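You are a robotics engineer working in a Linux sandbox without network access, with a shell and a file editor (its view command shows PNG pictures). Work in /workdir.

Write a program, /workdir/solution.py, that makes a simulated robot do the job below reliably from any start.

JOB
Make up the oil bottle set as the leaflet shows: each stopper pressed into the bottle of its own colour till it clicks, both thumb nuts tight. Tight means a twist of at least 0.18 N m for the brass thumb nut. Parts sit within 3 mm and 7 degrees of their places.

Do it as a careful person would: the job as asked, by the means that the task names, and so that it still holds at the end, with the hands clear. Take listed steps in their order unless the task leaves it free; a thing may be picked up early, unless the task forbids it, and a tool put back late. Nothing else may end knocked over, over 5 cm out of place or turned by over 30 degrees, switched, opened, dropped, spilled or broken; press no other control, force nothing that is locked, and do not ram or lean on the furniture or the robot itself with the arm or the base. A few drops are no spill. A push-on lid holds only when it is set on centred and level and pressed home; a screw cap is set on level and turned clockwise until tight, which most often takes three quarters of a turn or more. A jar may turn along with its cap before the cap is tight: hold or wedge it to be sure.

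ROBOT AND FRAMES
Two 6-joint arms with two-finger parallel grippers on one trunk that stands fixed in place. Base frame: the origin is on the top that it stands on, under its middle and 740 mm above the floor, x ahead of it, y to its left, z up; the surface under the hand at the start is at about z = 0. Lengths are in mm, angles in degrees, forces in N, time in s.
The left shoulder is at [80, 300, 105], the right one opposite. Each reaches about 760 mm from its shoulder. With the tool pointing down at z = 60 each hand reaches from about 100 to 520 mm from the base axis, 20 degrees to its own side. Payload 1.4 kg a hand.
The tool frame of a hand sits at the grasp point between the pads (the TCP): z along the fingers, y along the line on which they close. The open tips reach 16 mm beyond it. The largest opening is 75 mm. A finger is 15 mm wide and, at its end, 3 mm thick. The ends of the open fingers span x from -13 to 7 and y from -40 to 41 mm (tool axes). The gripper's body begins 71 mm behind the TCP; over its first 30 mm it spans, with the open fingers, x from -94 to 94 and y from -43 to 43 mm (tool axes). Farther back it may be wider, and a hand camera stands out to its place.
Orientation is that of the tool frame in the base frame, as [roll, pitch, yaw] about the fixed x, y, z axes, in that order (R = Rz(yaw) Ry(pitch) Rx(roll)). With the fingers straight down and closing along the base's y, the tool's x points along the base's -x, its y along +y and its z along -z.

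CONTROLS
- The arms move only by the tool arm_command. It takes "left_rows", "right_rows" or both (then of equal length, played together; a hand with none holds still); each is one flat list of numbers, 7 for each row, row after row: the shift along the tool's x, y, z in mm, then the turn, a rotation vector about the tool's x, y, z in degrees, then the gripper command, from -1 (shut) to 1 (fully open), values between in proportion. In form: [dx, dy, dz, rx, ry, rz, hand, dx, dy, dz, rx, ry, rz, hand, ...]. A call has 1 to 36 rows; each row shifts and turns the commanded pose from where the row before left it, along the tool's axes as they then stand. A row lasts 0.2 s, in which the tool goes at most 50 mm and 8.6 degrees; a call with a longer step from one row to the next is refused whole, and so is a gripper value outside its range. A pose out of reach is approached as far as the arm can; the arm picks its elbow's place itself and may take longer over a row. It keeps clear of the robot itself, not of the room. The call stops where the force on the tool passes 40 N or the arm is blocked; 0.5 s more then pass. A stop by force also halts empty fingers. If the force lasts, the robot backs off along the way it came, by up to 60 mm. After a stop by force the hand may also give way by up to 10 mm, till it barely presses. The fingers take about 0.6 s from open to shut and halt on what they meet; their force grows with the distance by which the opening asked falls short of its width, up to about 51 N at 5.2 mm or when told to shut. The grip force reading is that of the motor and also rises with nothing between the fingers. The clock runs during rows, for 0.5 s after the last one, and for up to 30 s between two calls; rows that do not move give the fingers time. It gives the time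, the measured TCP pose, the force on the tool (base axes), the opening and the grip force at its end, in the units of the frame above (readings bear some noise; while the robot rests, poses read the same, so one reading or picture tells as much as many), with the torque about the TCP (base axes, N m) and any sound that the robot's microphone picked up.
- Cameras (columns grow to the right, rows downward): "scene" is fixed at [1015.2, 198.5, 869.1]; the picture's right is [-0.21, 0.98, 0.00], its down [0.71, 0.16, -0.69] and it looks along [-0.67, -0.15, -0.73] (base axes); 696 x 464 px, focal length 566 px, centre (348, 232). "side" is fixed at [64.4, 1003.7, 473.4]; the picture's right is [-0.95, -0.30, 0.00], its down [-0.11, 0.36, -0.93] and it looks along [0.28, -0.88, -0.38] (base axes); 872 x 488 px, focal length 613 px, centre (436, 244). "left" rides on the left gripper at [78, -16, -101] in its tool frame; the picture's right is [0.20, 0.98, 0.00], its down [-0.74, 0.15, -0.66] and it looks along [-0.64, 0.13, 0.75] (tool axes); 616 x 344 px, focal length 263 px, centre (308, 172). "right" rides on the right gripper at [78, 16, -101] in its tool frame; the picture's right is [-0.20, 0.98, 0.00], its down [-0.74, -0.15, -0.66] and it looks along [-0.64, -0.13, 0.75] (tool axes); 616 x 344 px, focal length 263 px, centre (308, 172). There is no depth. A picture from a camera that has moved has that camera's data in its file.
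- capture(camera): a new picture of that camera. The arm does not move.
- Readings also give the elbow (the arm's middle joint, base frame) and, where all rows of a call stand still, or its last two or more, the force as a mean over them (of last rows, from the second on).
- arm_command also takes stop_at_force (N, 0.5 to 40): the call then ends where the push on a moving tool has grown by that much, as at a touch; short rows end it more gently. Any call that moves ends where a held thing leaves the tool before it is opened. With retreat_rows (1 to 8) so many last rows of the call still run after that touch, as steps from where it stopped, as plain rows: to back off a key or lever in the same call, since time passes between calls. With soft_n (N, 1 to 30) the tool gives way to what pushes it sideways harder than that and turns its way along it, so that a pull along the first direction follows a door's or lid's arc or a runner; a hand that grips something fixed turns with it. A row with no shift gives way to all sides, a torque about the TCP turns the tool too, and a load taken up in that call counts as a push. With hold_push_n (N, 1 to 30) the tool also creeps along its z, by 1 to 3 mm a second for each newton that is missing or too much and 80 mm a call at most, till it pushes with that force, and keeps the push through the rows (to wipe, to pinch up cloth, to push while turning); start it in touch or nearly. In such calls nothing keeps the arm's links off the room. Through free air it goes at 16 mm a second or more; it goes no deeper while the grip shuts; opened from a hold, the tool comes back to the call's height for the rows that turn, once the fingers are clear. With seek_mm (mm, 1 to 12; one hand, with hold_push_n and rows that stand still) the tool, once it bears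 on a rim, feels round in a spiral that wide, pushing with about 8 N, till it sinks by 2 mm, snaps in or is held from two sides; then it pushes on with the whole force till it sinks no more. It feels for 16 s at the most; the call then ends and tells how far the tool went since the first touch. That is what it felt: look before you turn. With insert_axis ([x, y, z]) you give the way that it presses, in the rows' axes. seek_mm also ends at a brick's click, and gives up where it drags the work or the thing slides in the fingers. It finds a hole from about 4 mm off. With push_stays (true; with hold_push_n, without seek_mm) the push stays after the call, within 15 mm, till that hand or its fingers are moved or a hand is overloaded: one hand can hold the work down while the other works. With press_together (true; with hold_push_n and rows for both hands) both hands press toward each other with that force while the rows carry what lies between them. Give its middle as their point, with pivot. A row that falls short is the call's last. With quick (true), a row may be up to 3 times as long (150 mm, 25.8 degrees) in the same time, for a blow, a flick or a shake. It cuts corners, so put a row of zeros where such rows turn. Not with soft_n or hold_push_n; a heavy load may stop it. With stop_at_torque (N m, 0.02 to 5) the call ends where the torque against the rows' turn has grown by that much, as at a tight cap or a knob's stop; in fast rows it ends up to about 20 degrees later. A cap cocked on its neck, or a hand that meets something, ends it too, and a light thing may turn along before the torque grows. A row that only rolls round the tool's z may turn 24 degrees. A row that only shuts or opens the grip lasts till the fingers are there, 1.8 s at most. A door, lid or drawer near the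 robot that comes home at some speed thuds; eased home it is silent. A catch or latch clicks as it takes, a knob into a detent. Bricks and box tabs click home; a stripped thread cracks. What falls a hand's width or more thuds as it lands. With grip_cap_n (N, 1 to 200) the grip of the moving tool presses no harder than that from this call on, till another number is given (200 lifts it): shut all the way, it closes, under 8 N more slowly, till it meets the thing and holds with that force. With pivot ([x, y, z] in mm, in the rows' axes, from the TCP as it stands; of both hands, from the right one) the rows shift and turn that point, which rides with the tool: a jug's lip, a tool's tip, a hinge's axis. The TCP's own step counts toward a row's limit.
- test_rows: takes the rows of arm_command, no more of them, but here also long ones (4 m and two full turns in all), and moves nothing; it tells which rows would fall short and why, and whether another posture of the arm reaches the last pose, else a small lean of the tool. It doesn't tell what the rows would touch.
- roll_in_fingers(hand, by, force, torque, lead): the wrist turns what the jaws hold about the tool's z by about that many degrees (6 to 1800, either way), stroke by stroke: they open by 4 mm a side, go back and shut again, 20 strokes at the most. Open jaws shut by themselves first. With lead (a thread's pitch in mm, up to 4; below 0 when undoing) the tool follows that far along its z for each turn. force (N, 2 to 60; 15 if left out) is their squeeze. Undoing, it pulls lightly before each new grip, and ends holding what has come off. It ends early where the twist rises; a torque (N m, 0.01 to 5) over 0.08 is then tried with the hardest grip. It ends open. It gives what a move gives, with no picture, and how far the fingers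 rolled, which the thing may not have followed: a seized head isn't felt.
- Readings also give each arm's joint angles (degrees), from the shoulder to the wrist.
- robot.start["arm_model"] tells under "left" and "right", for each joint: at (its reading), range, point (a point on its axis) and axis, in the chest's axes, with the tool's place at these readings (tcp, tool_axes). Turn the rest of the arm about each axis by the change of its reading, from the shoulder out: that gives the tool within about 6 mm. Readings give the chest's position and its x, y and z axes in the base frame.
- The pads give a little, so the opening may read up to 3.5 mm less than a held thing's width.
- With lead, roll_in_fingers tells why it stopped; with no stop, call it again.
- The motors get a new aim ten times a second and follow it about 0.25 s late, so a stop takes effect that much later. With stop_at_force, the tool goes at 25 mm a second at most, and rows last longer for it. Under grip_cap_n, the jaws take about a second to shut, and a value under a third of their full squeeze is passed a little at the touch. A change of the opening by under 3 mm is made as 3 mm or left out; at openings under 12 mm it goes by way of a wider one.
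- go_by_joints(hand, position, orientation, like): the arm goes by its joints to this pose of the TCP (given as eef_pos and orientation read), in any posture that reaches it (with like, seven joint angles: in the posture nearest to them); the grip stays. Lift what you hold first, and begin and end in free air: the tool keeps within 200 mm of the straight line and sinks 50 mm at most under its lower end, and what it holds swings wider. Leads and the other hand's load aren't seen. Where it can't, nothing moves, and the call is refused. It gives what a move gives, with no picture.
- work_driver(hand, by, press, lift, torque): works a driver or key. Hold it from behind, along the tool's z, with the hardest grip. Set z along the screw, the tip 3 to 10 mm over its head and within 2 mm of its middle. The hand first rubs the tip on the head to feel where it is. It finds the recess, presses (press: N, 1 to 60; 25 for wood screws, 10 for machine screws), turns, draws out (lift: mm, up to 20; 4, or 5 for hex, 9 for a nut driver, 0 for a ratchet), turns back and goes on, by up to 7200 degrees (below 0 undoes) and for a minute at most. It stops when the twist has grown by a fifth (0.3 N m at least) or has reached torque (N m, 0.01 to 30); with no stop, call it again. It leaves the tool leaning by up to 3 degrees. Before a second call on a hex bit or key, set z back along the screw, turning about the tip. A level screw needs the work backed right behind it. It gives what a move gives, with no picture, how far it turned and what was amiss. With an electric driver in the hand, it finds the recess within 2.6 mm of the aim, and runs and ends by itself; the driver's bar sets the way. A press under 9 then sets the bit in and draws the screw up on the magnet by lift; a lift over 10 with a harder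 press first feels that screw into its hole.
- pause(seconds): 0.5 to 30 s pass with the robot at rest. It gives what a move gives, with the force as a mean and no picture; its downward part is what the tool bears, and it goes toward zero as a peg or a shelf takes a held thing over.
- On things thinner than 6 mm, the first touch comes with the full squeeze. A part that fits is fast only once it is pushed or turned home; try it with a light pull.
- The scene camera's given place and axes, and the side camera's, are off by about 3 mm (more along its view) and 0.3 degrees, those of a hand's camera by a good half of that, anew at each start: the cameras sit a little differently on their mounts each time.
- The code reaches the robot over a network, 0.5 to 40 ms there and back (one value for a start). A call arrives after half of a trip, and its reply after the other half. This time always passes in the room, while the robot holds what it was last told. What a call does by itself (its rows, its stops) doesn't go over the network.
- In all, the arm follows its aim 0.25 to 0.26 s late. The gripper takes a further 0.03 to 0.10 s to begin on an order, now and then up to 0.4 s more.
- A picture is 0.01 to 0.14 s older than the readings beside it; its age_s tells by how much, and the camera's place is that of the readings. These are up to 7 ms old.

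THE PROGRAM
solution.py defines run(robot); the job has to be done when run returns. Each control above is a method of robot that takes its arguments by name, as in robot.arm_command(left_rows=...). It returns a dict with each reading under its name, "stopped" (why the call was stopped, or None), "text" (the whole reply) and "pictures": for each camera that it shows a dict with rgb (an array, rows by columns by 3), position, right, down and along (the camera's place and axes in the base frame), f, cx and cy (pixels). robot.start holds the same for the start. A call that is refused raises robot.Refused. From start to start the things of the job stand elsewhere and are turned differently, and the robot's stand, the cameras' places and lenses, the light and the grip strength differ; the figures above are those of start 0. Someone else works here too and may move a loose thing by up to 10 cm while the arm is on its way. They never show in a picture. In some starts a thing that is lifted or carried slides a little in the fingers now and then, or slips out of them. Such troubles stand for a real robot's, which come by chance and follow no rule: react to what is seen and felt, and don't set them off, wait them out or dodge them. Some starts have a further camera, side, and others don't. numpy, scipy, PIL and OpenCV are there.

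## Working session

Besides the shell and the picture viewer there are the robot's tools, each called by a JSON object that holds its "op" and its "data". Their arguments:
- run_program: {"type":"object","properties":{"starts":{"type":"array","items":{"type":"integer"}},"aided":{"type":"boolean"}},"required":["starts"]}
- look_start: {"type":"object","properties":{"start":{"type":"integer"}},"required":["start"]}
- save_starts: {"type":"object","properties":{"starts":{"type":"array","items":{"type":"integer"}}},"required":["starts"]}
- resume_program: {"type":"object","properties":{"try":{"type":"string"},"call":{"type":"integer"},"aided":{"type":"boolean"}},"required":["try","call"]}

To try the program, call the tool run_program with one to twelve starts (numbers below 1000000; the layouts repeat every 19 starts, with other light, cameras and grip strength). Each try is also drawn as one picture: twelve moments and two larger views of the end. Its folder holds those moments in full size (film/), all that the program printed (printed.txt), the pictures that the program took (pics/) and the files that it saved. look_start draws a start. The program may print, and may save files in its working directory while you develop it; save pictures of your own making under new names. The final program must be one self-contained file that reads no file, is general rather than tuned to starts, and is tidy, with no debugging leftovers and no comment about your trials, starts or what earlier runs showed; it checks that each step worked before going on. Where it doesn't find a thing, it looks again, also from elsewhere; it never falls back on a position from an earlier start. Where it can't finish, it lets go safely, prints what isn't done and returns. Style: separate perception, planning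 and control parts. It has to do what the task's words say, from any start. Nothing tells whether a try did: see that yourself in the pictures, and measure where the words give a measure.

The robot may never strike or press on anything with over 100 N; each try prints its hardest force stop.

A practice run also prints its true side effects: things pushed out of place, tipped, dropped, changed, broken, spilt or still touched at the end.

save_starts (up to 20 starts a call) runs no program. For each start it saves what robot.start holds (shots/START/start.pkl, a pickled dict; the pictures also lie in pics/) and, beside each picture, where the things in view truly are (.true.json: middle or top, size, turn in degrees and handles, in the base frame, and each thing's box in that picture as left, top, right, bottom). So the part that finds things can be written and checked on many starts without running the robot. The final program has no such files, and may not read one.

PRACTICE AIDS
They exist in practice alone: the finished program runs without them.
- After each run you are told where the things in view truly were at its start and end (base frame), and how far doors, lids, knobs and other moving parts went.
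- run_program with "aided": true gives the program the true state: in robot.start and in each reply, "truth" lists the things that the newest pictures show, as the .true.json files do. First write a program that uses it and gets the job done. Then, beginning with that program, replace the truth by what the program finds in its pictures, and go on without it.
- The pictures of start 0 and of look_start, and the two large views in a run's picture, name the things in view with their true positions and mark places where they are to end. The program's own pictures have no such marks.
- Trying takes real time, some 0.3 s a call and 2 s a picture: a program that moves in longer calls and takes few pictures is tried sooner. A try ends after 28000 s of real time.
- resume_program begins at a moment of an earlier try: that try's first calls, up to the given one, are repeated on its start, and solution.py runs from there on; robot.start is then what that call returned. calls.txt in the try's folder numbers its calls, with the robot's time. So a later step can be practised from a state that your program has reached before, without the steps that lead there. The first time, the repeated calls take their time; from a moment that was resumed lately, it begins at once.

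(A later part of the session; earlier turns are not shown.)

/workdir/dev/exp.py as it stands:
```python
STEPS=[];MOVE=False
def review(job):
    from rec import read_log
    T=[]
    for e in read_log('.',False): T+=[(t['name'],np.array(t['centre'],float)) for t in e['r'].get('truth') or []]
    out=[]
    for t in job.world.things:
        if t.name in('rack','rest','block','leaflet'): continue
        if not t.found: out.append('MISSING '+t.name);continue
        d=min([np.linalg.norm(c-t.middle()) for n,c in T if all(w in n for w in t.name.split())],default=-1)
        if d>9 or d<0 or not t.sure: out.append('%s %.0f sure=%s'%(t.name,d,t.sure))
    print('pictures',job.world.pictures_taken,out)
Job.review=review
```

```bash
cd /workdir; : > dev/exp.py; cat -n src/a_head.py; cat -n src/b_shapes.py
```

```text
     1	"""Makes up the oil bottle set."""
     2	import collections
     3	import contextlib
     4	import functools
     5	import itertools
     6	import re
     7	
     8	import cv2
     9	import numpy as np
    10	from scipy.linalg import block_diag
    11	from scipy.sparse.csgraph import dijkstra
    12	from scipy.spatial import ConvexHull
    13	from scipy.spatial.distance import cdist
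    14	from scipy.spatial.transform import Rotation
    15	
    16	# ======================================================================
    17	# Geometry
    18	# ======================================================================
    19	RAD = np.pi / 180
    20	UP = np.array([0.0, 0.0, 1.0])
    21	
    22	
    23	def unit(v):
    24	    v = np.asarray(v, float)
    25	    return v / np.maximum(np.linalg.norm(v, axis=-1, keepdims=True), 1e-12)
    26	
    27	
    28	def dot(a, b):
    29	    return (a * b).sum(-1)
    30	
    31	
    32	def rot(vector):
    33	    return Rotation.from_rotvec(np.array(vector, float)).as_matrix()
    34	
    35	
    36	def rotvec(matrix):
    37	    return Rotation.from_matrix(matrix).as_rotvec()
    38	
    39	
    40	def frame(rotation=None, place=(0, 0, 0)):
    41	    """A 4 x 4 pose (or a stack of them)."""
    42	    rotation = np.eye(3) if rotation is None else rotation
    43	    place = np.asarray(place, float)
    44	    pose = np.zeros(np.broadcast_shapes(rotation.shape[:-2], place.shape[:-1]) + (4, 4))
    45	    pose[..., :3, :3] = rotation
    46	    pose[..., :3, 3] = place
    47	    pose[..., 3, 3] = 1
    48	    return pose
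    49	
    50	
    51	def shift(x=0.0, y=0.0, z=0.0):
    52	    return frame(None, (x, y, z))
    53	
    54	
    55	def turn(axis, angle):
    56	    """The pose of a turn about coordinate axis 0, 1 or 2."""
    57	    pose = np.zeros(np.shape(angle) + (4, 4)) + np.eye(4)
    58	    i, j = (axis + 1) % 3, (axis + 2) % 3
    59	    pose[..., i, i] = pose[..., j, j] = np.cos(angle)
    60	    pose[..., j, i], pose[..., i, j] = np.sin(angle), -np.sin(angle)
    61	    return pose
    62	
    63	
    64	def inverse(pose):
    65	    back = np.swapaxes(pose[..., :3, :3], -1, -2)
    66	    return frame(back, -(back @ pose[..., :3, 3:])[..., 0])
    67	
    68	
    69	def carry(pose, points):
    70	    """Points taken from a pose's own axes into those of its parent."""
    71	    points = np.asarray(points, float)
    72	    if points.ndim == 1:
    73	        return pose[..., :3, :3] @ points + pose[..., :3, 3]
    74	    return points @ np.swapaxes(pose[..., :3, :3], -1, -2) + pose[..., None, :3, 3]
    75	
    76	
    77	def nudged(pose, step):
    78	    """The pose after a step (turn, shift) given in its own axes."""
    79	    return pose @ frame(rot(step[:3]), step[3:])
    80	
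    81	
    82	def step_between(first, second):
    83	    """The step (turn, shift) in the first pose's axes that leads to the second."""
    84	    change = inverse(first) @ second
    85	    return np.concatenate([rotvec(change[..., :3, :3]), change[..., :3, 3]], -1)
    86	
    87	
    88	def yaw_of(pose):
    89	    return np.arctan2(pose[1, 0], pose[0, 0])
    90	
    91	
    92	def wrapped(angle, period=2 * np.pi):
    93	    return (angle + period / 2) % period - period / 2
    94	
    95	
    96	def adjoint(pose):
    97	    """Takes a step in a pose's own axes into those of its parent."""
    98	    rotation = pose[:3, :3]
    99	    return np.block([[rotation, np.zeros((3, 3))],
   100	                     [np.cross(pose[:3, 3], rotation.T).T, rotation]])
   101	
   102	
   103	def spread(degrees, millimetres):
   104	    """The covariance of a step with these standard deviations."""
   105	    return np.diag(np.r_[np.ones(3) * degrees * RAD, np.ones(3) * millimetres] ** 2)
   106	
   107	
   108	def moved(pose, by):
   109	    """The pose shifted along its parent's axes."""
   110	    return frame(None, by) @ pose
     1	# ======================================================================
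     2	# Shapes of the parts
     3	# ======================================================================
     4	class Solid:
     5	    """A convex piece of a shape."""
     6	
     7	    def __init__(self, points):
     8	        self.points = np.asarray(points, float)
     9	        planes = ConvexHull(self.points).equations
    10	        self.planes = planes[np.unique(planes.round(4), axis=0, return_index=True)[1]]
    11	        self.middle = (self.points.min(0) + self.points.max(0)) / 2
    12	        self.radius = np.linalg.norm(self.points - self.middle, axis=1).max()
    13	
    14	    def depth(self, points):
    15	        """About the distance of points from the surface, below zero inside."""
    16	        return (points @ self.planes[:, :3].T + self.planes[:, 3]).max(-1)
    17	
    18	    def hides(self, points, eye, grow):
    19	        """Which points the piece, grown by so many mm, hides from the eye."""
    20	        sight = eye - points
    21	        part = np.clip(dot(self.middle - points, sight) / dot(sight, sight), 0, 1)
    22	        miss = points + part[:, None] * sight - self.middle
    23	        hidden = dot(miss, miss) < (self.radius + abs(grow)) ** 2
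    24	        if hidden.any():
    25	            start = points[hidden] @ self.planes[:, :3].T + self.planes[:, 3] - grow
    26	            rate = sight[hidden] @ self.planes[:, :3].T
    27	            cross = -start / np.where(np.abs(rate) < 1e-9, 1e-9, rate)
    28	            enter = np.where(rate <= -1e-9, cross, 0).max(1)
    29	            leave = np.where(rate > -1e-9, cross, 1).min(1)
    30	            hidden[hidden] = np.maximum(enter, 0) < np.minimum(leave, 1)
    31	        return hidden
    32	
    33	
    34	def corners(low, high):
    35	    return np.array(list(itertools.product(*zip(low, high))), float)
    36	
    37	
    38	def circle(count):
    39	    angle = (np.arange(count) + 0.5) * 2 * np.pi / count
    40	    return np.stack([np.cos(angle), np.sin(angle), 0 * angle], 1)
    41	
    42	
    43	def section(count, square):
    44	    """Outward directions round a circle or a rounded square, and the square's own points."""
    45	    out = circle(count)
    46	    if not square:
    47	        return out, 0 * out
    48	    corner, flat = out[:count // 4:2], np.linspace(0.8, -0.8, 7)[:, None]
    49	    out = np.vstack([corner, 0 * flat + (0, 1, 0)])
    50	    flat = np.vstack([np.sign(corner), flat * (1, 0, 0) + (0, 1, 0)])
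    51	    return [np.vstack(carry(turn(2, np.arange(4) * np.pi / 2), part)) for part in (out, flat)]
    52	
    53	
    54	def mirrored(low, high, axes=(0, 1)):
    55	    signs = itertools.product(*[(1, -1) if k in axes else (1,) for k in range(3)])
    56	    return [(np.multiply(low, sign), np.multiply(high, sign)) for sign in signs]
    57	
    58	
    59	class Shape:
    60	    """Solids, sharp edges and smooth skins of a thing, in its own axes.
    61	
    62	    An edge sample is a row of point, tangent, the normals of its two faces and
    63	    its paint.  A skin is a grid of points with their normals."""
    64	
    65	    def __init__(self):
    66	        self.solids, self.skins = [], []
    67	        self.edges = np.zeros((0, 13))
    68	
    69	    def _edge(self, points, tangent, first, second, paint):
    70	        rows = np.broadcast_arrays(points, tangent, first, second)
    71	        rows = np.hstack([*rows, np.full((len(points), 1), PAINTS.index(paint))])
    72	        self.edges = np.vstack([self.edges, rows])
    73	
    74	    def boxes(self, boxes, paint, spacing=3.0):
    75	        """Adds boxes (low corner, high corner) as one piece, without seams."""
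    76	        solids = [Solid(corners(*box)) for box in boxes]
    77	        self.solids += solids
    78	        axes = np.eye(3)
    79	        for box, along, sides in itertools.product(boxes, range(3), np.ndindex(2, 2)):
    80	            low, high = np.sort(np.array(box, float), axis=0)
    81	            count = max(1, int((high - low)[along] / spacing))
    82	            points = np.zeros((count, 3))
    83	            points[:, along] = low[along] + (np.arange(count) + 0.5) * (high - low)[along] / count
    84	            normals = []
    85	            for axis, side in zip(((along + 1) % 3, (along + 2) % 3), sides):
    86	                points[:, axis] = (low, high)[side][axis]
    87	                normals.append(axes[axis] * (2 * side - 1))
    88	            filled = [np.min([s.depth(points + 0.2 * (a * normals[0] + b * normals[1]))
    89	                              for s in solids], 0) < 0 for a, b in ((1, -1), (-1, 1), (1, 1))]
    90	            self._edge(points[~np.any(filled, 0)], axes[along], *normals, paint)
    91	            for k in (0, 1):
    92	                hollow = filled[k] & filled[2] & ~filled[1 - k]
    93	                self._edge(points[hollow], axes[along], -normals[k], normals[1 - k], "crease")
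    94	        return self
    95	
    96	    def rim(self, radius, z, first, second, paint, at=(0, 0, 0), square=0.0):
    97	        """Adds a round edge between two faces with normals (outward, up)."""
    98	        out, flat = section(4 * int(np.clip(radius * 0.8, 4, 14)), square)
    99	        points = np.add(at, radius * out + square * flat + z * UP)
   100	        faces = [out * a + UP * b for a, b in (first, second)]
   101	        self._edge(points, np.cross(UP, out), *faces, paint)
   102	        return self
   103	
   104	    def turned(self, profile, paint, at=(0, 0, 0)):
   105	        """Adds a turned body.  Its profile runs up the outside in rows of radius, height
   106	        and, where the section is a rounded square, half the length of its flats."""
   107	        rows = np.array([(*row, 0)[:3] for row in profile], float)
   108	        run = np.diff(rows, axis=0)
   109	        normal = unit(np.stack([run[:, 1], -run[:, 0] - run[:, 2]], 1))
   110	        sharp = dot(normal[:-1], normal[1:]) < np.cos(48 * RAD)
   111	        for k in np.flatnonzero(sharp):
   112	            convex = normal[k, 0] * normal[k + 1, 1] > normal[k, 1] * normal[k + 1, 0]
   113	            self.rim(*rows[k + 1, :2], normal[k], normal[k + 1], paint if convex else "crease",
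   114	                     at, rows[k + 1, 2])
   115	        out, flat = section(48, rows[:, 2].any())
   116	        for piece in np.split(np.arange(len(run)), np.flatnonzero(sharp) + 1):
   117	            levels = []
   118	            for k in piece:
   119	                count = max(2, int(np.hypot(*run[k, :2]) / 2.0))
   120	                levels += [rows[k] + run[k] * (n + 0.5) / count for n in range(count)]
   121	            radius, z, square = np.array(levels).T[:, :, None, None]
   122	            if np.ptp(z) > 1 and radius.max() > 0 and run[piece, 1].sum() > 0:
   123	                grid = np.add(at, radius * out + square * flat + z * UP)
   124	                rise = np.gradient(grid, axis=0)
   125	                self.skins.append((grid, unit(np.cross(np.cross(UP, out), rise)),
   126	                                   PAINTS.index(paint)))
   127	        return self
   128	
   129	    def plug(self, profile, at=(0, 0, 0)):
   130	        """Adds the convex solid round a turned profile."""
   131	        out = circle(16)
   132	        self.solids.append(Solid(np.vstack([
   133	            np.add(at, row[0] * out + row[1] * UP + (*row, 0)[2] * np.sign(out))
   134	            for row in profile])))
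   135	        return self
   136	
   137	    def tube(self, inner, outer, low, high):
   138	        out = circle(12)
   139	        for pair in zip(out, np.roll(out, 1, 0)):
   140	            self.solids.append(Solid([r * o + z * UP for o in pair for r in (inner * 1.03, outer)
   141	                                      for z in (low, high)]))
   142	        return self
   143	
   144	    def join(self, other, at):
   145	        """Adds the solids and sharp edges of another shape."""
   146	        self.solids += [Solid(solid.points + at) for solid in other.solids]
   147	        self.edges = np.vstack([self.edges, other.edges + np.r_[at, np.zeros(10)]])
   148	        return self
   149	
   150	    def outline(self, eye):
   151	        """The edges that face an eye: points, the normals of the planes through them and the
   152	        eye (pointing off the thing), their paints, and whether each lies on the silhouette."""
   153	        points, tangent, first, second = (self.edges[:, k:k + 3] for k in (0, 3, 6, 9))
   154	        paint = self.edges[:, 12].astype(int)
   155	        sight = unit(eye - points)
   156	        facing = np.stack([dot(first, sight), dot(second, sight)])
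   157	        hollow = paint == CREASE
   158	        seen = np.where(hollow, facing.min(0) > 0.15, facing.max(0) > 0.02)
   159	        seen &= (facing.min(0) < 0.02) & (paint != FAINT) | (facing.min(0) > 0.12)
   160	        across = np.cross(tangent, sight)
   161	        seen &= dot(across, across) > 0.04
   162	        across = unit(across) * np.where(dot(across, first + second) < 0, -1, 1)[:, None]
   163	        found = [(points[seen], across[seen], paint[seen], (facing.min(0) < 0.02)[seen])]
   164	        for grid, normal, colour in self.skins:
   165	            lean = dot(normal, eye - grid)
   166	            for axis in (0, 1):
   167	                here = np.nonzero(lean * np.roll(lean, -1, axis) < 0)
   168	                if axis == 0:
   169	                    here = tuple(index[here[0] < len(lean) - 1] for index in here)
   170	                beside = list(here)
   171	                beside[axis] = (here[axis] + 1) % lean.shape[axis]
   172	                beside = tuple(beside)
   173	                part = (lean[here] / (lean[here] - lean[beside]))[:, None]
   174	                found.append((grid[here] + part * (grid[beside] - grid[here]),
   175	                              unit(normal[here] + part * (normal[beside] - normal[here])),
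   176	                              np.full(len(part), colour), np.ones(len(part), bool)))
   177	        return [np.concatenate(column) for column in zip(*found)]
   178	
   179	
   180	CREASE, FAINT = 0, 1
   181	PAINTS = ("crease", "faint", "oak", "beech", "brass", "pale", "dark", "green", "blue", "black", "white")
   182	STUDS = (-82, 82)
   183	THREAD_PITCH, THREAD_LENGTH = 1.0, 6.2
   184	
   185	
   186	def caddy_shape():
   187	    boxes = [((-94, -68, 0), (94, 68, 9)),
   188	             *mirrored((2.6, 57, 1), (68, 68, 45)), *mirrored((-9, 62.6, 1), (9, 68, 45), [1]),
   189	             *mirrored((57, 3.4, 1), (68, 68, 45)), *mirrored((62.6, -9, 1), (68, 9, 45), [0]),
   190	             *mirrored((73.4, -10.5, 1), (90.8, 10.5, 184.2), [0])]
   191	    shape, stud = Shape().boxes(boxes, "oak"), [(2.9, 184.2), (2.9, 208), (2.1, 209.1), (0, 209.1)]
   192	    for x in STUDS:
   193	        shape.turned(stud, "brass", (x, 0, 0)).plug(stud[:3], (x, 0, 0))
   194	    return shape
   195	
   196	
   197	def bottle_shape(paint):
   198	    body = [(7.5, 2.5, 17.3), (7.5, 81, 17.3), (7.6, 85.5, 16.6), (8.5, 89, 13), (12, 94.5, 1.5)]
   199	    neck = [(11.8, 97), (11.8, 128), (8.5, 128), (8.5, 100)]
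   200	    return (Shape().turned([(0, 2.5, 17.3), *body, *neck], paint).plug(body)
   201	            .tube(8.5, 11.8, 92, 128))
   202	
   203	
   204	def ring_shape(inner, outer, low, high, paint):
   205	    middle = (inner, (low + high) / 2)
   206	    profile = [middle, (inner, low), (outer, low), (outer, high), (inner, high), middle]
   207	    return Shape().turned(profile, paint).tube(inner, outer, low, high)
   208	
   209	
   210	def nut_shape():
   211	    boss = [(0, 0), (6.6, 0), (6.6, 4)]
   212	    return ring_shape(3.2, 12.7, 4, 16, "brass").turned(boss, "brass").plug(boss[1:])
   213	
   214	
   215	def stopper_shape(paint):
   216	    head, cork = [(13.1, 0), (13.1, 12.8), (8.5, 17.6)], [(5.9, -16), (7.9, -12.6), (7.9, 0)]
   217	    return (Shape().turned([(7.9, 0), *head, (0, 18)], paint).turned([(0, -16), *cork], "oak")
   218	            .rim(13.1, 12.8, (1, 0), (0.7, 0.7), "faint").rim(8.4, 17.8, (0.7, 0.7), (0, 1), "faint")
   219	            .rim(7.9, -0.1, (1, 0), (0, -1), "crease").plug(head).plug(cork))
   220	
   221	
   222	def divider_shape(half, slot, band, paint):
   223	    return Shape().boxes([((-61.5, -half, band[0]), (61.5, half, band[1])),
   224	                          *mirrored((slot, -half, 0), (61.5, half, 56), [0])], paint)
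   225	
   226	
   227	def bar_shape(size, holes, radius, paint):
   228	    shape = Shape().boxes([(np.multiply(size, (-0.5, -0.5, 0)), np.multiply(size, (0.5, 0.5, 1)))],
   229	                          paint)
   230	    for x in holes:
   231	        shape.rim(radius, size[2], (0, 1), (-1, 0), paint, (x, 0, 0))
   232	    return shape
   233	
   234	
   235	def rest_shape():
   236	    return Shape().boxes([((-66.7, -21.7, 0), (66.7, 21.7, 4)),
   237	                          *mirrored((53.2, -21.7, 1), (66.7, 21.7, 23), [0])], "beech")
   238	
   239	
   240	def leaflet_shape():
   241	    shape = Shape().boxes([((-211, 0, 0), (211, 2, 299))], "white", 8)
   242	    return shape.join(Shape().boxes([((78, -0.5, 12), (175, 0, 83))], "oak", 5), (0, 0, 0))
   243	
   244	
   245	class Kind:
   246	    """A sort of thing.
   247	
   248	    hull: boxes (low corner, high corner, radius of the upright edges) that hold it.
   249	    rests: its poses on the table, but for their place and turn; the usual one first.
   250	    turns: how many turns about its own z look alike.
   251	    mark: a point of it and the paint that shows there."""
   252	
   253	    def __init__(self, shape, hull, turns, mark, rests=(np.eye(4),), carries=(), most_lean=0,
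   254	                 weight=0.1):
   255	        self.shape, self.turns, self.mark, self.rests = shape, turns, mark, rests
   256	        self.most_lean, self.weight = most_lean, weight
   257	        low, high, self.rounding = (np.array(column, float) for column in zip(*hull))
   258	        self.middles, self.halves = (low + high) / 2, np.abs(high - low) / 2
   259	        self.bounds = corners((self.middles - self.halves).min(0), (self.middles + self.halves).max(0))
   260	        self.middle, self.size = self.bounds.mean(0), np.linalg.norm(np.ptp(self.bounds, axis=0))
   261	        self.carries, self.loaded = carries, Shape().join(shape, (0, 0, 0)) if carries else shape
   262	        for name, at in carries:
   263	            self.loaded.join(KINDS[name].shape, at)
   264	
   265	    def period(self, rest):
   266	        """After how many degrees about the upright it looks alike, resting so."""
   267	        return 360 / self.turns if rest[2, 2] > 0.99 else 360
   268	
   269	    @functools.cached_property
   270	    def balls(self):
   271	        """Balls (middle, radius) that roughly fill the hull."""
   272	        balls = []
   273	        for middle, half in zip(self.middles, self.halves):
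   274	            radius = max(half.min(), half.max() / 9)
   275	            spans = [np.linspace(-h, h, int(h / radius + 1.7)) for h in np.maximum(half - radius, 0)]
   276	            balls += [(*(middle + at), radius * 1.1) for at in itertools.product(*spans)]
   277	        return np.array(balls)
   278	
   279	    def distance(self, points):
   280	        """How far points in its axes lie outside the hull."""
   281	        out = np.abs(points[..., None, :] - self.middles) - self.halves
   282	        flat = out[..., :2] + self.rounding[:, None]
   283	        flat = (np.linalg.norm(np.maximum(flat, 0), axis=-1) + np.minimum(flat.max(-1), 0)
   284	                - self.rounding)
   285	        high = out[..., 2]
   286	        return (np.hypot(np.maximum(flat, 0), np.maximum(high, 0))
   287	                + np.minimum(np.maximum(flat, high), 0)).min(-1)
   288	
   289	
   290	def block(x, y, low, high, rounding=0, at=0):
   291	    return (at - x, -y, low), (at + x, y, high), rounding
   292	
   293	
   294	def disc(radius, low, high, at=0):
   295	    return block(radius, radius, low, high, radius, at)
   296	
   297	
   298	def lying(height, tilt=90):
   299	    return shift(z=height) @ turn(1, tilt * RAD)
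   300	
   301	
   302	COLOURS = ("black", "green", "blue", "white")
   303	KINDS = {}
   304	KINDS["caddy"] = Kind(caddy_shape(), [
   305	    block(94, 68, 0, 9), *[(*box, 0) for box in mirrored((57, -68, 0), (68, 68, 45), [0])
   306	                           + mirrored((-68, 57, 0), (68, 68, 45), [1])],
   307	    *[block(9, 10.5, 0, 184.2, 0, x) for x in STUDS], *[disc(3, 184, 209, x) for x in STUDS]],
   308	    2, ((0, 0, 30), "oak"), most_lean=15, weight=3.8)
   309	KINDS["pale divider"] = Kind(divider_shape(3, 2.6, (0, 28), "pale"), [block(61.5, 3, 0, 56)],
   310	                             2, ((0, 0, 20), "pale"), [shift(z=3) @ turn(0, np.pi / 2)])
   311	KINDS["dark divider"] = Kind(divider_shape(2, 3.6, (28, 56), "dark"), [block(61.5, 2, 0, 56)],
   312	                             2, ((0, 0, 36), "dark"), [shift(z=2) @ turn(0, np.pi / 2)])
   313	KINDS["handle"] = Kind(bar_shape((192, 22, 12), STUDS, 4, "oak"), [block(96, 11, 0, 12)],
   314	                       2, ((0, 0, 6), "oak"), weight=0.4)
   315	KINDS["rack"] = Kind(bar_shape((150, 90, 20), (), 0, "beech"), [block(75, 45, 0, 20)],
   316	                     1, ((0, 0, 20), "beech"),
   317	                     carries=(("pale divider", (0, -24, 6)), ("dark divider", (0, 24, 6))))
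   318	KINDS["rest"] = Kind(rest_shape(), [block(67, 22, 0, 4), block(7, 22, 0, 23, 0, -60),
   319	                                    block(7, 22, 0, 23, 0, 60)],
   320	                     2, ((0, 0, 29), "oak"), carries=(("handle", (0, 0, 23)),))
   321	KINDS["block"] = Kind(bar_shape((210, 40, 24), (-78, -26, 26, 78), 9.5, "beech"),
   322	                      [block(105, 20, 0, 24)], 2, ((0, 0, 24), "beech"))
   323	KINDS["leaflet"] = Kind(leaflet_shape(), [((-212, -2, -5), (212, 30, 300), 0)],
   324	                        1, ((126, 0, 48), "oak"), [turn(0, -29.5 * RAD)])
   325	KINDS["collar"] = Kind(ring_shape(13.8, 19.9, 0, 11, "oak"), [disc(20, 0, 11)], 24,
   326	                       ((0, 0, 8), "oak"), [np.eye(4), lying(19.9)])
   327	KINDS["nut"] = Kind(nut_shape(), [disc(13, 0, 16)], 24, ((0, 0, 12), "brass"),
   328	                    [np.eye(4), lying(12.7)], weight=0.4)
   329	for _colour in COLOURS:
   330	    KINDS[_colour + " bottle"] = Kind(
   331	        bottle_shape(_colour), [block(25, 25, 0, 87, 7), block(19, 19, 80, 93, 10), disc(12, 90, 128)],
   332	        4, ((0, 0, 50), _colour), [np.eye(4), lying(24.8)], most_lean=35, weight=2.3)
   333	    KINDS[_colour + " stopper"] = Kind(
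   334	        stopper_shape(_colour), [disc(13.2, 0, 18), disc(8, -16, 0)], 24,
   335	        ((0, 0, -8), "oak") if _colour in ("white", "black") else ((0, 0, 8), _colour),
   336	        [lying(13.3, 93)])
```

```bash
cd /workdir; cat -n src/c_arm.py; cat -n src/d_belief.py
```

```text
     1	# ======================================================================
     2	# The arms' geometry
     3	# ======================================================================
     4	SIDES = {"left": 1, "right": -1}
     5	JOINT_AXES = (2, 1, 1, 1, 0, 2)
     6	JOINT_POINTS = np.array([[60, 0, 0], [80, 0, 105], [80, 0, 369.05], [325, 0, 429],
     7	                         [325, 0, 355], [325, 0, 355]])
     8	TOOL_AT_ZERO = frame(np.diag([-1.0, 1.0, -1.0]), (281, 0, 188.7))
     9	JOINT_LOW = np.array([-148, -88, -62, -178, -88, -118]) * RAD
    10	JOINT_HIGH = np.array([148, 118, 85, -2, 88, 118]) * RAD
    11	STIFFNESS = np.array([80, 80, 80, 10, 10, 10])
    12	LINK_MASSES = ((1, (80, 0, 240), 1.2), (2, (210, 0, 415), 1.0), (3, (335, 0, 400), 0.45),
    13	               (4, (325, 0, 340), 0.4), (5, (320, 0, 270), 0.7))
    14	
    15	
    16	def link_poses(side, joints):
    17	    """How far each link is moved from its place at zero angles."""
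    18	    pose, poses = shift(y=300 * side), []
    19	    for k, (axis, point) in enumerate(zip(JOINT_AXES, JOINT_POINTS)):
    20	        step = turn(axis, joints[..., k])
    21	        step[..., :3, 3] = point - step[..., :3, :3] @ point
    22	        pose = pose @ step
    23	        poses.append(pose)
    24	    return poses
    25	
    26	
    27	def tool_pose(side, joints):
    28	    return link_poses(side, joints)[-1] @ TOOL_AT_ZERO
    29	
    30	
    31	def joints_for(side, pose):
    32	    """The joint angles for a tool pose, whatever their ranges; NaN out of reach."""
    33	    wrist = carry(pose @ inverse(TOOL_AT_ZERO), JOINT_POINTS[5]) - (60, 300 * side, 0)
    34	    swing = np.arctan2(wrist[..., 1], wrist[..., 0])
    35	    rest = (turn(2, -swing) @ pose @ inverse(TOOL_AT_ZERO))[..., :3, :3]
    36	    pitch = np.arctan2(rest[..., 0, 2], rest[..., 2, 2])
    37	    out = np.hypot(wrist[..., 0], wrist[..., 1]) + 74 * np.sin(pitch) - 20
    38	    up = wrist[..., 2] + 74 * np.cos(pitch) - 105
    39	    upper, fore = 264.05, np.hypot(245, 59.95)
    40	    bend = (out ** 2 + up ** 2 - upper ** 2 - fore ** 2) / (2 * upper * fore)
    41	    bend = np.arccos(np.where(np.abs(bend) < 1.02, bend, np.nan).clip(-1, 1))
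    42	    lift = np.arctan2(out, up) - np.arctan2(fore * np.sin(bend), upper + fore * np.cos(bend))
    43	    elbow = bend - np.arctan2(245, 59.95)
    44	    return np.stack([swing, lift, elbow, wrapped(pitch - lift - elbow + 1.5) - 1.5,
    45	                     np.arcsin(np.clip(-rest[..., 1, 2], -1, 1)),
    46	                     np.arctan2(rest[..., 1, 0], rest[..., 1, 1])], -1)
    47	
    48	
    49	def joint_room(joints):
    50	    """The least distance of a joint from the end of its range, or of the wrist from the first
    51	    joint's axis; far below zero out of reach."""
    52	    room = np.minimum(joints - JOINT_LOW, JOINT_HIGH - joints).min(-1)
    53	    lift, fore, pitch = np.moveaxis(np.cumsum(joints[..., 1:4], -1), -1, 0)
    54	    out = 20 + 264 * np.sin(lift) + 245 * np.cos(fore) + 60 * np.sin(fore) - 74 * np.sin(pitch)
    55	    return np.nan_to_num(np.minimum(room, (out - 45) / 300), nan=-9)
    56	
    57	
    58	def joint_effects(side, joints):
    59	    """The tool's step, in its own axes, for a turn of each joint."""
    60	    links = link_poses(side, joints)
    61	    back = inverse(links[-1] @ TOOL_AT_ZERO)
    62	    return np.stack([adjoint(back @ link @ shift(*point))[:, axis]
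    63	                     for link, axis, point in zip(links, JOINT_AXES, JOINT_POINTS)], 1)
    64	
    65	
    66	def weight_torques(side, joints):
    67	    """The torque of the arm's own weight at each joint, in N m."""
    68	    links = link_poses(side, joints)
    69	    torques = np.zeros(joints.shape)
    70	    total = moment = 0
    71	    for k, place, mass in LINK_MASSES[::-1]:
    72	        total, moment = total + mass, moment + mass * carry(links[k], place)
    73	        lever = moment - total * carry(links[k], JOINT_POINTS[k])
    74	        axis = links[k][..., :3, JOINT_AXES[k]]
    75	        torques[..., k] = 0.00981 * (axis[..., 1] * lever[..., 0] - axis[..., 0] * lever[..., 1])
    76	    return torques
    77	
    78	
    79	def giving_way(side, joints, force):
    80	    """How far the soft joints give way to a force (N) on the tool."""
    81	    links = link_poses(side, joints)
    82	    tip = carry(links[-1], TOOL_AT_ZERO[:3, 3])
    83	    return np.stack([dot(link[..., :3, axis], np.cross(tip - carry(link, point), force) / 1000)
    84	                     for link, axis, point in zip(links, JOINT_AXES, JOINT_POINTS)], -1) / STIFFNESS
    85	
    86	
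    87	def finger_corners(opening, side):
    88	    """The corners of one finger in the tool's axes."""
    89	    return np.array([(x, side * (opening / 2 + y), z) for x, inner, outer, z in (
    90	        (7, 0, 2.5, 12), (-5, 0, 2.5, 12), (7, 1, 6, -16), (-30, 1, 6, -16),
    91	        (7, 3, 23, -54), (-62, 3, 23, -54), (7, 3, 23, -72), (-62, 3, 23, -72))
    92	        for y in (inner, outer)])
    93	
    94	
    95	def gripper_solids(opening):
    96	    """What of the gripper blocks its own camera's view."""
    97	    reach = max(opening / 2 + 23, 44)
    98	    return [Solid(finger_corners(opening, -1)), Solid(finger_corners(opening, 1)),
    99	            Solid(corners((-90, -reach, -90), (7, reach, -66)))]
   100	
   101	
   102	def chain_of_balls(start, end, count, radius):
   103	    return np.c_[np.linspace(start, end, count), np.full(count, radius)]
   104	
   105	
   106	LINK_BALLS = (
   107	    (1, chain_of_balls((80, 0, 140), (80, 0, 369), 7, 48)),
   108	    (2, np.vstack([chain_of_balls((100, 0, 400), (140, 0, 429), 2, 50),
   109	                   chain_of_balls((180, 0, 429), (325, 0, 429), 5, 45)])),
   110	    (3, np.array([(375, 0, 400, 40), (375, 0, 355, 42), (395, 0, 355, 42)])),
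   111	    (4, np.array([(325, 0, 355, 42)])))
   112	LINK_COUNT = sum(len(balls) for _, balls in LINK_BALLS)
   113	
   114	
   115	def foot_balls(side):
   116	    return chain_of_balls((60, 300 * side, 25), (60, 300 * side, 105), 3, 42)
   117	
   118	
   119	@functools.lru_cache(64)
   120	def hand_balls(side, opening):
   121	    """Balls (middle, radius) that cover a hand, in the tool's axes, with a little to spare."""
   122	    balls = [chain_of_balls((-44, 0, -105), (-44, 0, -140), 3, 33), [(-82, 0, -95, 19)],
   123	             chain_of_balls((-8, -4 * side, -132), (68, -15 * side, -116), 14, 5.5),
   124	             [(82, -17 * side, -105, 26)]]
   125	    balls += [chain_of_balls((-81, y, -76), (-3, y, -76), 5, 15) for y in (-32, -11, 11, 32)]
   126	    for z, back, half, count in ((13.5, -4, 1.6, 4), (7, -8, 2.2, 4), (0, -13, 2.8, 5),
   127	                                 (-8, -19, 3.4, 5), (-17, -25, 4.5, 5), (-28, -33, 7, 4),
   128	                                 (-41, -42, 10, 4), (-57, -85, 13, 6)):
   129	        y = opening / 2 + half - 0.04 * z
   130	        balls += [chain_of_balls((8 - half, s * y, z), (back, s * y, z), count, half) for s in (-1, 1)]
   131	    return np.vstack(balls)
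   132	
   133	
   134	def arm_balls(side, joints, held):
   135	    """The middles and radii of the balls over an arm's links and of those that its tool holds."""
   136	    links = link_poses(side, joints)
   137	    parts = [(links[k], balls) for k, balls in LINK_BALLS] + [(links[5] @ TOOL_AT_ZERO, held)]
   138	    return (np.concatenate([carry(pose, balls[:, :3]) for pose, balls in parts], -2),
   139	            np.concatenate([balls[:, 3] for _, balls in parts]))
   140	
   141	
   142	def room_to_itself(side, joints, opening):
   143	    """How far a hand stays from where the robot holds it off the arms' bases and its upper arm."""
   144	    links, balls = link_poses(side, joints), hand_balls(side, opening)
   145	    balls = balls[(balls[:, 3] > 6) | (balls[:, 2] > 10)]
   146	    hand, radii = links[5] @ TOOL_AT_ZERO, balls[:, 3] - 12 * (balls[:, 0] > 80)
   147	    bases = np.abs(np.abs(carry(hand, balls[:, :3]) - (60, 0, 0)) - (0, 300, 0)) - (36, 104, 60)
   148	    upper = np.abs(carry(inverse(links[1]) @ hand, balls[:, :3]) - (80, 0, 235)) - (0, 0, 135)
   149	    return np.minimum(*[(np.linalg.norm(np.maximum(out, 0), axis=-1) - radii).min(-1) - margin
   150	                        for out, margin in ((bases, 11), (upper, 49))])
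     1	# ======================================================================
     2	# Perception: what is known about the arms, the cameras and the things
     3	# ======================================================================
     4	class Belief:
     5	    """One Kalman filter over the errors of all poses."""
     6	
     7	    def __init__(self):
     8	        self.covariance = np.zeros((0, 0))
     9	        self.nodes = []
    10	
    11	    def enrol(self, node, covariance):
    12	        start = len(self.covariance)
    13	        self.covariance = block_diag(self.covariance, covariance)
    14	        self.nodes.append(node)
    15	        return slice(start, len(self.covariance))
    16	
    17	    def between(self, first, second):
    18	        """The second node's pose in the first's axes (None: the room's), and its derivative."""
    19	        pose, change = second.locate()
    20	        if first is None:
    21	            return pose, change
    22	        base, base_change = first.locate()
    23	        pose = inverse(base) @ pose
    24	        return pose, change - adjoint(inverse(pose)) @ base_change
    25	
    26	    def expect(self, first, second):
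    27	        """The second node's pose in the first's axes, and its covariance."""
    28	        pose, change = self.between(first, second)
    29	        return pose, change @ self.covariance @ change.T
    30	
    31	    def observe(self, first, second, pose, information, pull=np.zeros(6)):
    32	        """Takes in a measured pose of the second node in the first's axes.  A step x from
    33	        that pose costs x information x / 2 - pull x."""
    34	        total = np.zeros(len(self.covariance))
    35	        for _ in range(3):
    36	            now, change = self.between(first, second)
    37	            shared = self.covariance @ change.T
    38	            gain = shared @ np.linalg.inv(np.eye(6) + information @ change @ shared)
    39	            step = gain @ (pull - information @ (step_between(pose, now) - change @ total)) - total
    40	            total += step
    41	            for node in self.nodes:
    42	                node.correct(step[node.slot])
    43	            if np.abs(change @ step)[:3].max() < 0.3 * RAD:
    44	                break
    45	        self.covariance -= gain @ information @ shared.T
    46	        self.covariance = (self.covariance + self.covariance.T) / 2
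    47	
    48	    def snapshot(self):
    49	        return self.covariance.copy(), [dict(vars(node)) for node in self.nodes]
    50	
    51	    def restore(self, snapshot):
    52	        self.covariance = snapshot[0].copy()
    53	        for node, state in zip(self.nodes, snapshot[1]):
    54	            vars(node).update(state)
    55	
    56	    def loosen(self, node, covariance):
    57	        self.covariance[node.slot, node.slot] += covariance
    58	
    59	    def reset(self, node, parent, pose, covariance):
    60	        node.parent, node.pose = parent, pose
    61	        self.covariance[node.slot] = self.covariance[:, node.slot] = 0
    62	        self.loosen(node, covariance)
    63	
    64	    def recast(self, node, change):
    65	        """Moves a node's own axes by a pose."""
    66	        node.pose, back = node.pose @ change, adjoint(inverse(change))
    67	        self.covariance[node.slot] = back @ self.covariance[node.slot]
    68	        self.covariance[:, node.slot] = self.covariance[:, node.slot] @ back.T
    69	        node.freedom = back @ node.freedom @ back.T
    70	
    71	    def hand_over(self, node, parent):
    72	        """From now on the node rides on this parent."""
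    73	        node.pose, change = self.between(parent, node)
    74	        node.parent = parent
    75	        self.covariance[node.slot] = change @ self.covariance
    76	        self.covariance[:, node.slot] = self.covariance @ change.T
    77	
    78	
    79	class Node:
    80	    """A pose in the filter.  It rides on its parent, or stands in the room."""
    81	
    82	    def __init__(self, belief, parent, pose, covariance):
    83	        self.belief, self.parent, self.pose = belief, parent, pose
    84	        self.slot = belief.enrol(self, covariance)
    85	
    86	    def locate(self):
    87	        """The pose in the room, and its derivative by the filter's state."""
    88	        if self.parent is None:
    89	            pose, change = self.pose, np.zeros((6, len(self.belief.covariance)))
    90	        else:
    91	            pose, change = self.parent.locate()
    92	            pose, change = pose @ self.pose, adjoint(inverse(self.pose)) @ change
    93	        change[:, self.slot] += np.eye(6)
    94	        return pose, change
    95	
    96	    def where(self):
    97	        return self.pose if self.parent is None else self.parent.where() @ self.pose
    98	
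    99	    def correct(self, step):
   100	        if step.any():
   101	            self.pose = nudged(self.pose, step)
   102	
   103	
   104	class Arm:
   105	    """An arm's readings, and by how much its tool truly lies off them.
   106	
   107	    The errors are, six of each: the joints' zeros, their sag under weight, the base's pose, the
   108	    joints' slack (which changes as they move) and the tool's slack.  The readings are about right
   109	    for the tool's place in the middle of its reach, so the base's shift offsets the zeros there."""
   110	
   111	    MIDDLE = np.array([0, 20, -8, -12, 0, 0]) * RAD
   112	    ZERO = np.array([1.5, 1.0, 0.7, 3.0, 2.5, 2.5]) * RAD
   113	    SAG = np.array([0, 0.06, 0.11, 0.26, 0.7, 0]) * RAD
   114	    BASE = np.array([0, -0.8 * RAD, 0, 0, 0, 2.5])
   115	    SLACK = np.r_[np.array([0.1, 0.1, 0.1, 0.15, 0.2, 0.25]) * RAD, [0.05 * RAD] * 3, [0.7] * 3]
   116	
   117	    def __init__(self, belief, name, readings):
   118	        self.belief, self.name, self.side = belief, name, SIDES[name]
   119	        self.errors, offsets = np.r_[np.zeros(6), self.SAG, self.BASE, np.zeros(12)], np.eye(30)
   120	        offsets[15:18, :6] = -(tool_pose(self.side, self.MIDDLE)[:3, :3]
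   121	                               @ joint_effects(self.side, self.MIDDLE)[3:])
   122	        self.prior = offsets @ block_diag(np.diag(np.r_[self.ZERO, 0.6 * self.SAG] ** 2),
   123	                                          spread(0.35, 3), np.diag(self.SLACK ** 2)) @ offsets.T
   124	        self.slot = belief.enrol(self, self.prior)
   125	        self.joints = self.memo = None
   126	        self.read(readings)
   127	
   128	    def read(self, readings):
   129	        """Takes in new readings; the slack is the less known the farther the joints went."""
   130	        value = {key[len(self.name) + 1:]: item for key, item in readings.items()
   131	                 if key.startswith(self.name + "_")}
   132	        joints = (np.array(value["joint angles"])[[0, 1, 3, 4, 5, 6]] - (0, 0, 90, 90, 90, 0)) * RAD
   133	        joints *= (-self.side, 1, 1, 1, self.side, self.side)
   134	        if self.joints is not None:
   135	            way = np.linalg.norm(joints - self.joints) / RAD
   136	            self.unsettle(way / 40 + min(way, 2) / 25)
   137	        self.joints, self.memo = joints, None
   138	        self.reading = frame(Rotation.from_euler("xyz", value["orientation"], degrees=True)
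   139	                             .as_matrix(), value["eef_pos"])
   140	        self.opening, self.force = value["opening"], np.array(value["force"])
   141	        self.torque = np.array(value["wrist_torque"])
   142	
   143	    def unsettle(self, amount):
   144	        kept = np.exp(-amount)
   145	        slack = slice(self.slot.start + 18, self.slot.stop)
   146	        self.errors[18:] *= kept
   147	        self.belief.covariance[slack] *= kept
   148	        self.belief.covariance[:, slack] *= kept
   149	        self.belief.covariance[slack, slack] += np.diag(self.SLACK ** 2) * (1 - kept ** 2)
   150	        self.memo = None
   151	
   152	    def strain(self, millimetres):
   153	        """Allows for the links' giving way to a push by about so much."""
   154	        tool = slice(self.slot.start + 24, self.slot.stop)
   155	        self.belief.covariance[tool, tool] += level_spread(
   156	            self.where(), millimetres / 6, np.array([0.5, 0.5, 1]) * millimetres)
   157	
   158	    def bent(self, joints):
   159	        """The true angles at these readings."""
   160	        zero, sag, _, slack, _ = self.errors.reshape(5, 6)
   161	        return joints + zero + sag * weight_torques(self.side, joints) + slack
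   162	
   163	    def base(self):
   164	        return nudged(shift(300), self.errors[12:18]) @ shift(-300)
   165	
   166	    def tool_at(self, joints):
   167	        return nudged(self.base() @ tool_pose(self.side, self.bent(joints)), self.errors[24:])
   168	
   169	    def joints_to(self, pose):
   170	        """The readings at which the tool truly has this pose."""
   171	        pose = inverse(self.base()) @ pose @ inverse(nudged(np.eye(4), self.errors[24:]))
   172	        true = joints = joints_for(self.side, pose)
   173	        for _ in range(2):
   174	            known = np.nan_to_num(joints)
   175	            joints = true + known - self.bent(known)
   176	        return joints
   177	
   178	    def where(self):
   179	        if self.memo is None:
   180	            self.memo = (self.tool_at(self.joints) @ inverse(tool_pose(self.side, self.joints))
   181	                         @ self.reading)
   182	        return self.memo
   183	
   184	    def locate(self):
   185	        pose = self.where()
   186	        effects = joint_effects(self.side, self.bent(self.joints))
   187	        change = np.zeros((6, len(self.belief.covariance)))
   188	        change[:, self.slot] = np.hstack([
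   189	            effects, effects * weight_torques(self.side, self.joints),
   190	            adjoint(inverse(pose) @ shift(300)), effects, np.eye(6)])
   191	        return pose, change
   192	
   193	    def correct(self, step):
   194	        self.errors, self.memo = self.errors + step, None
```

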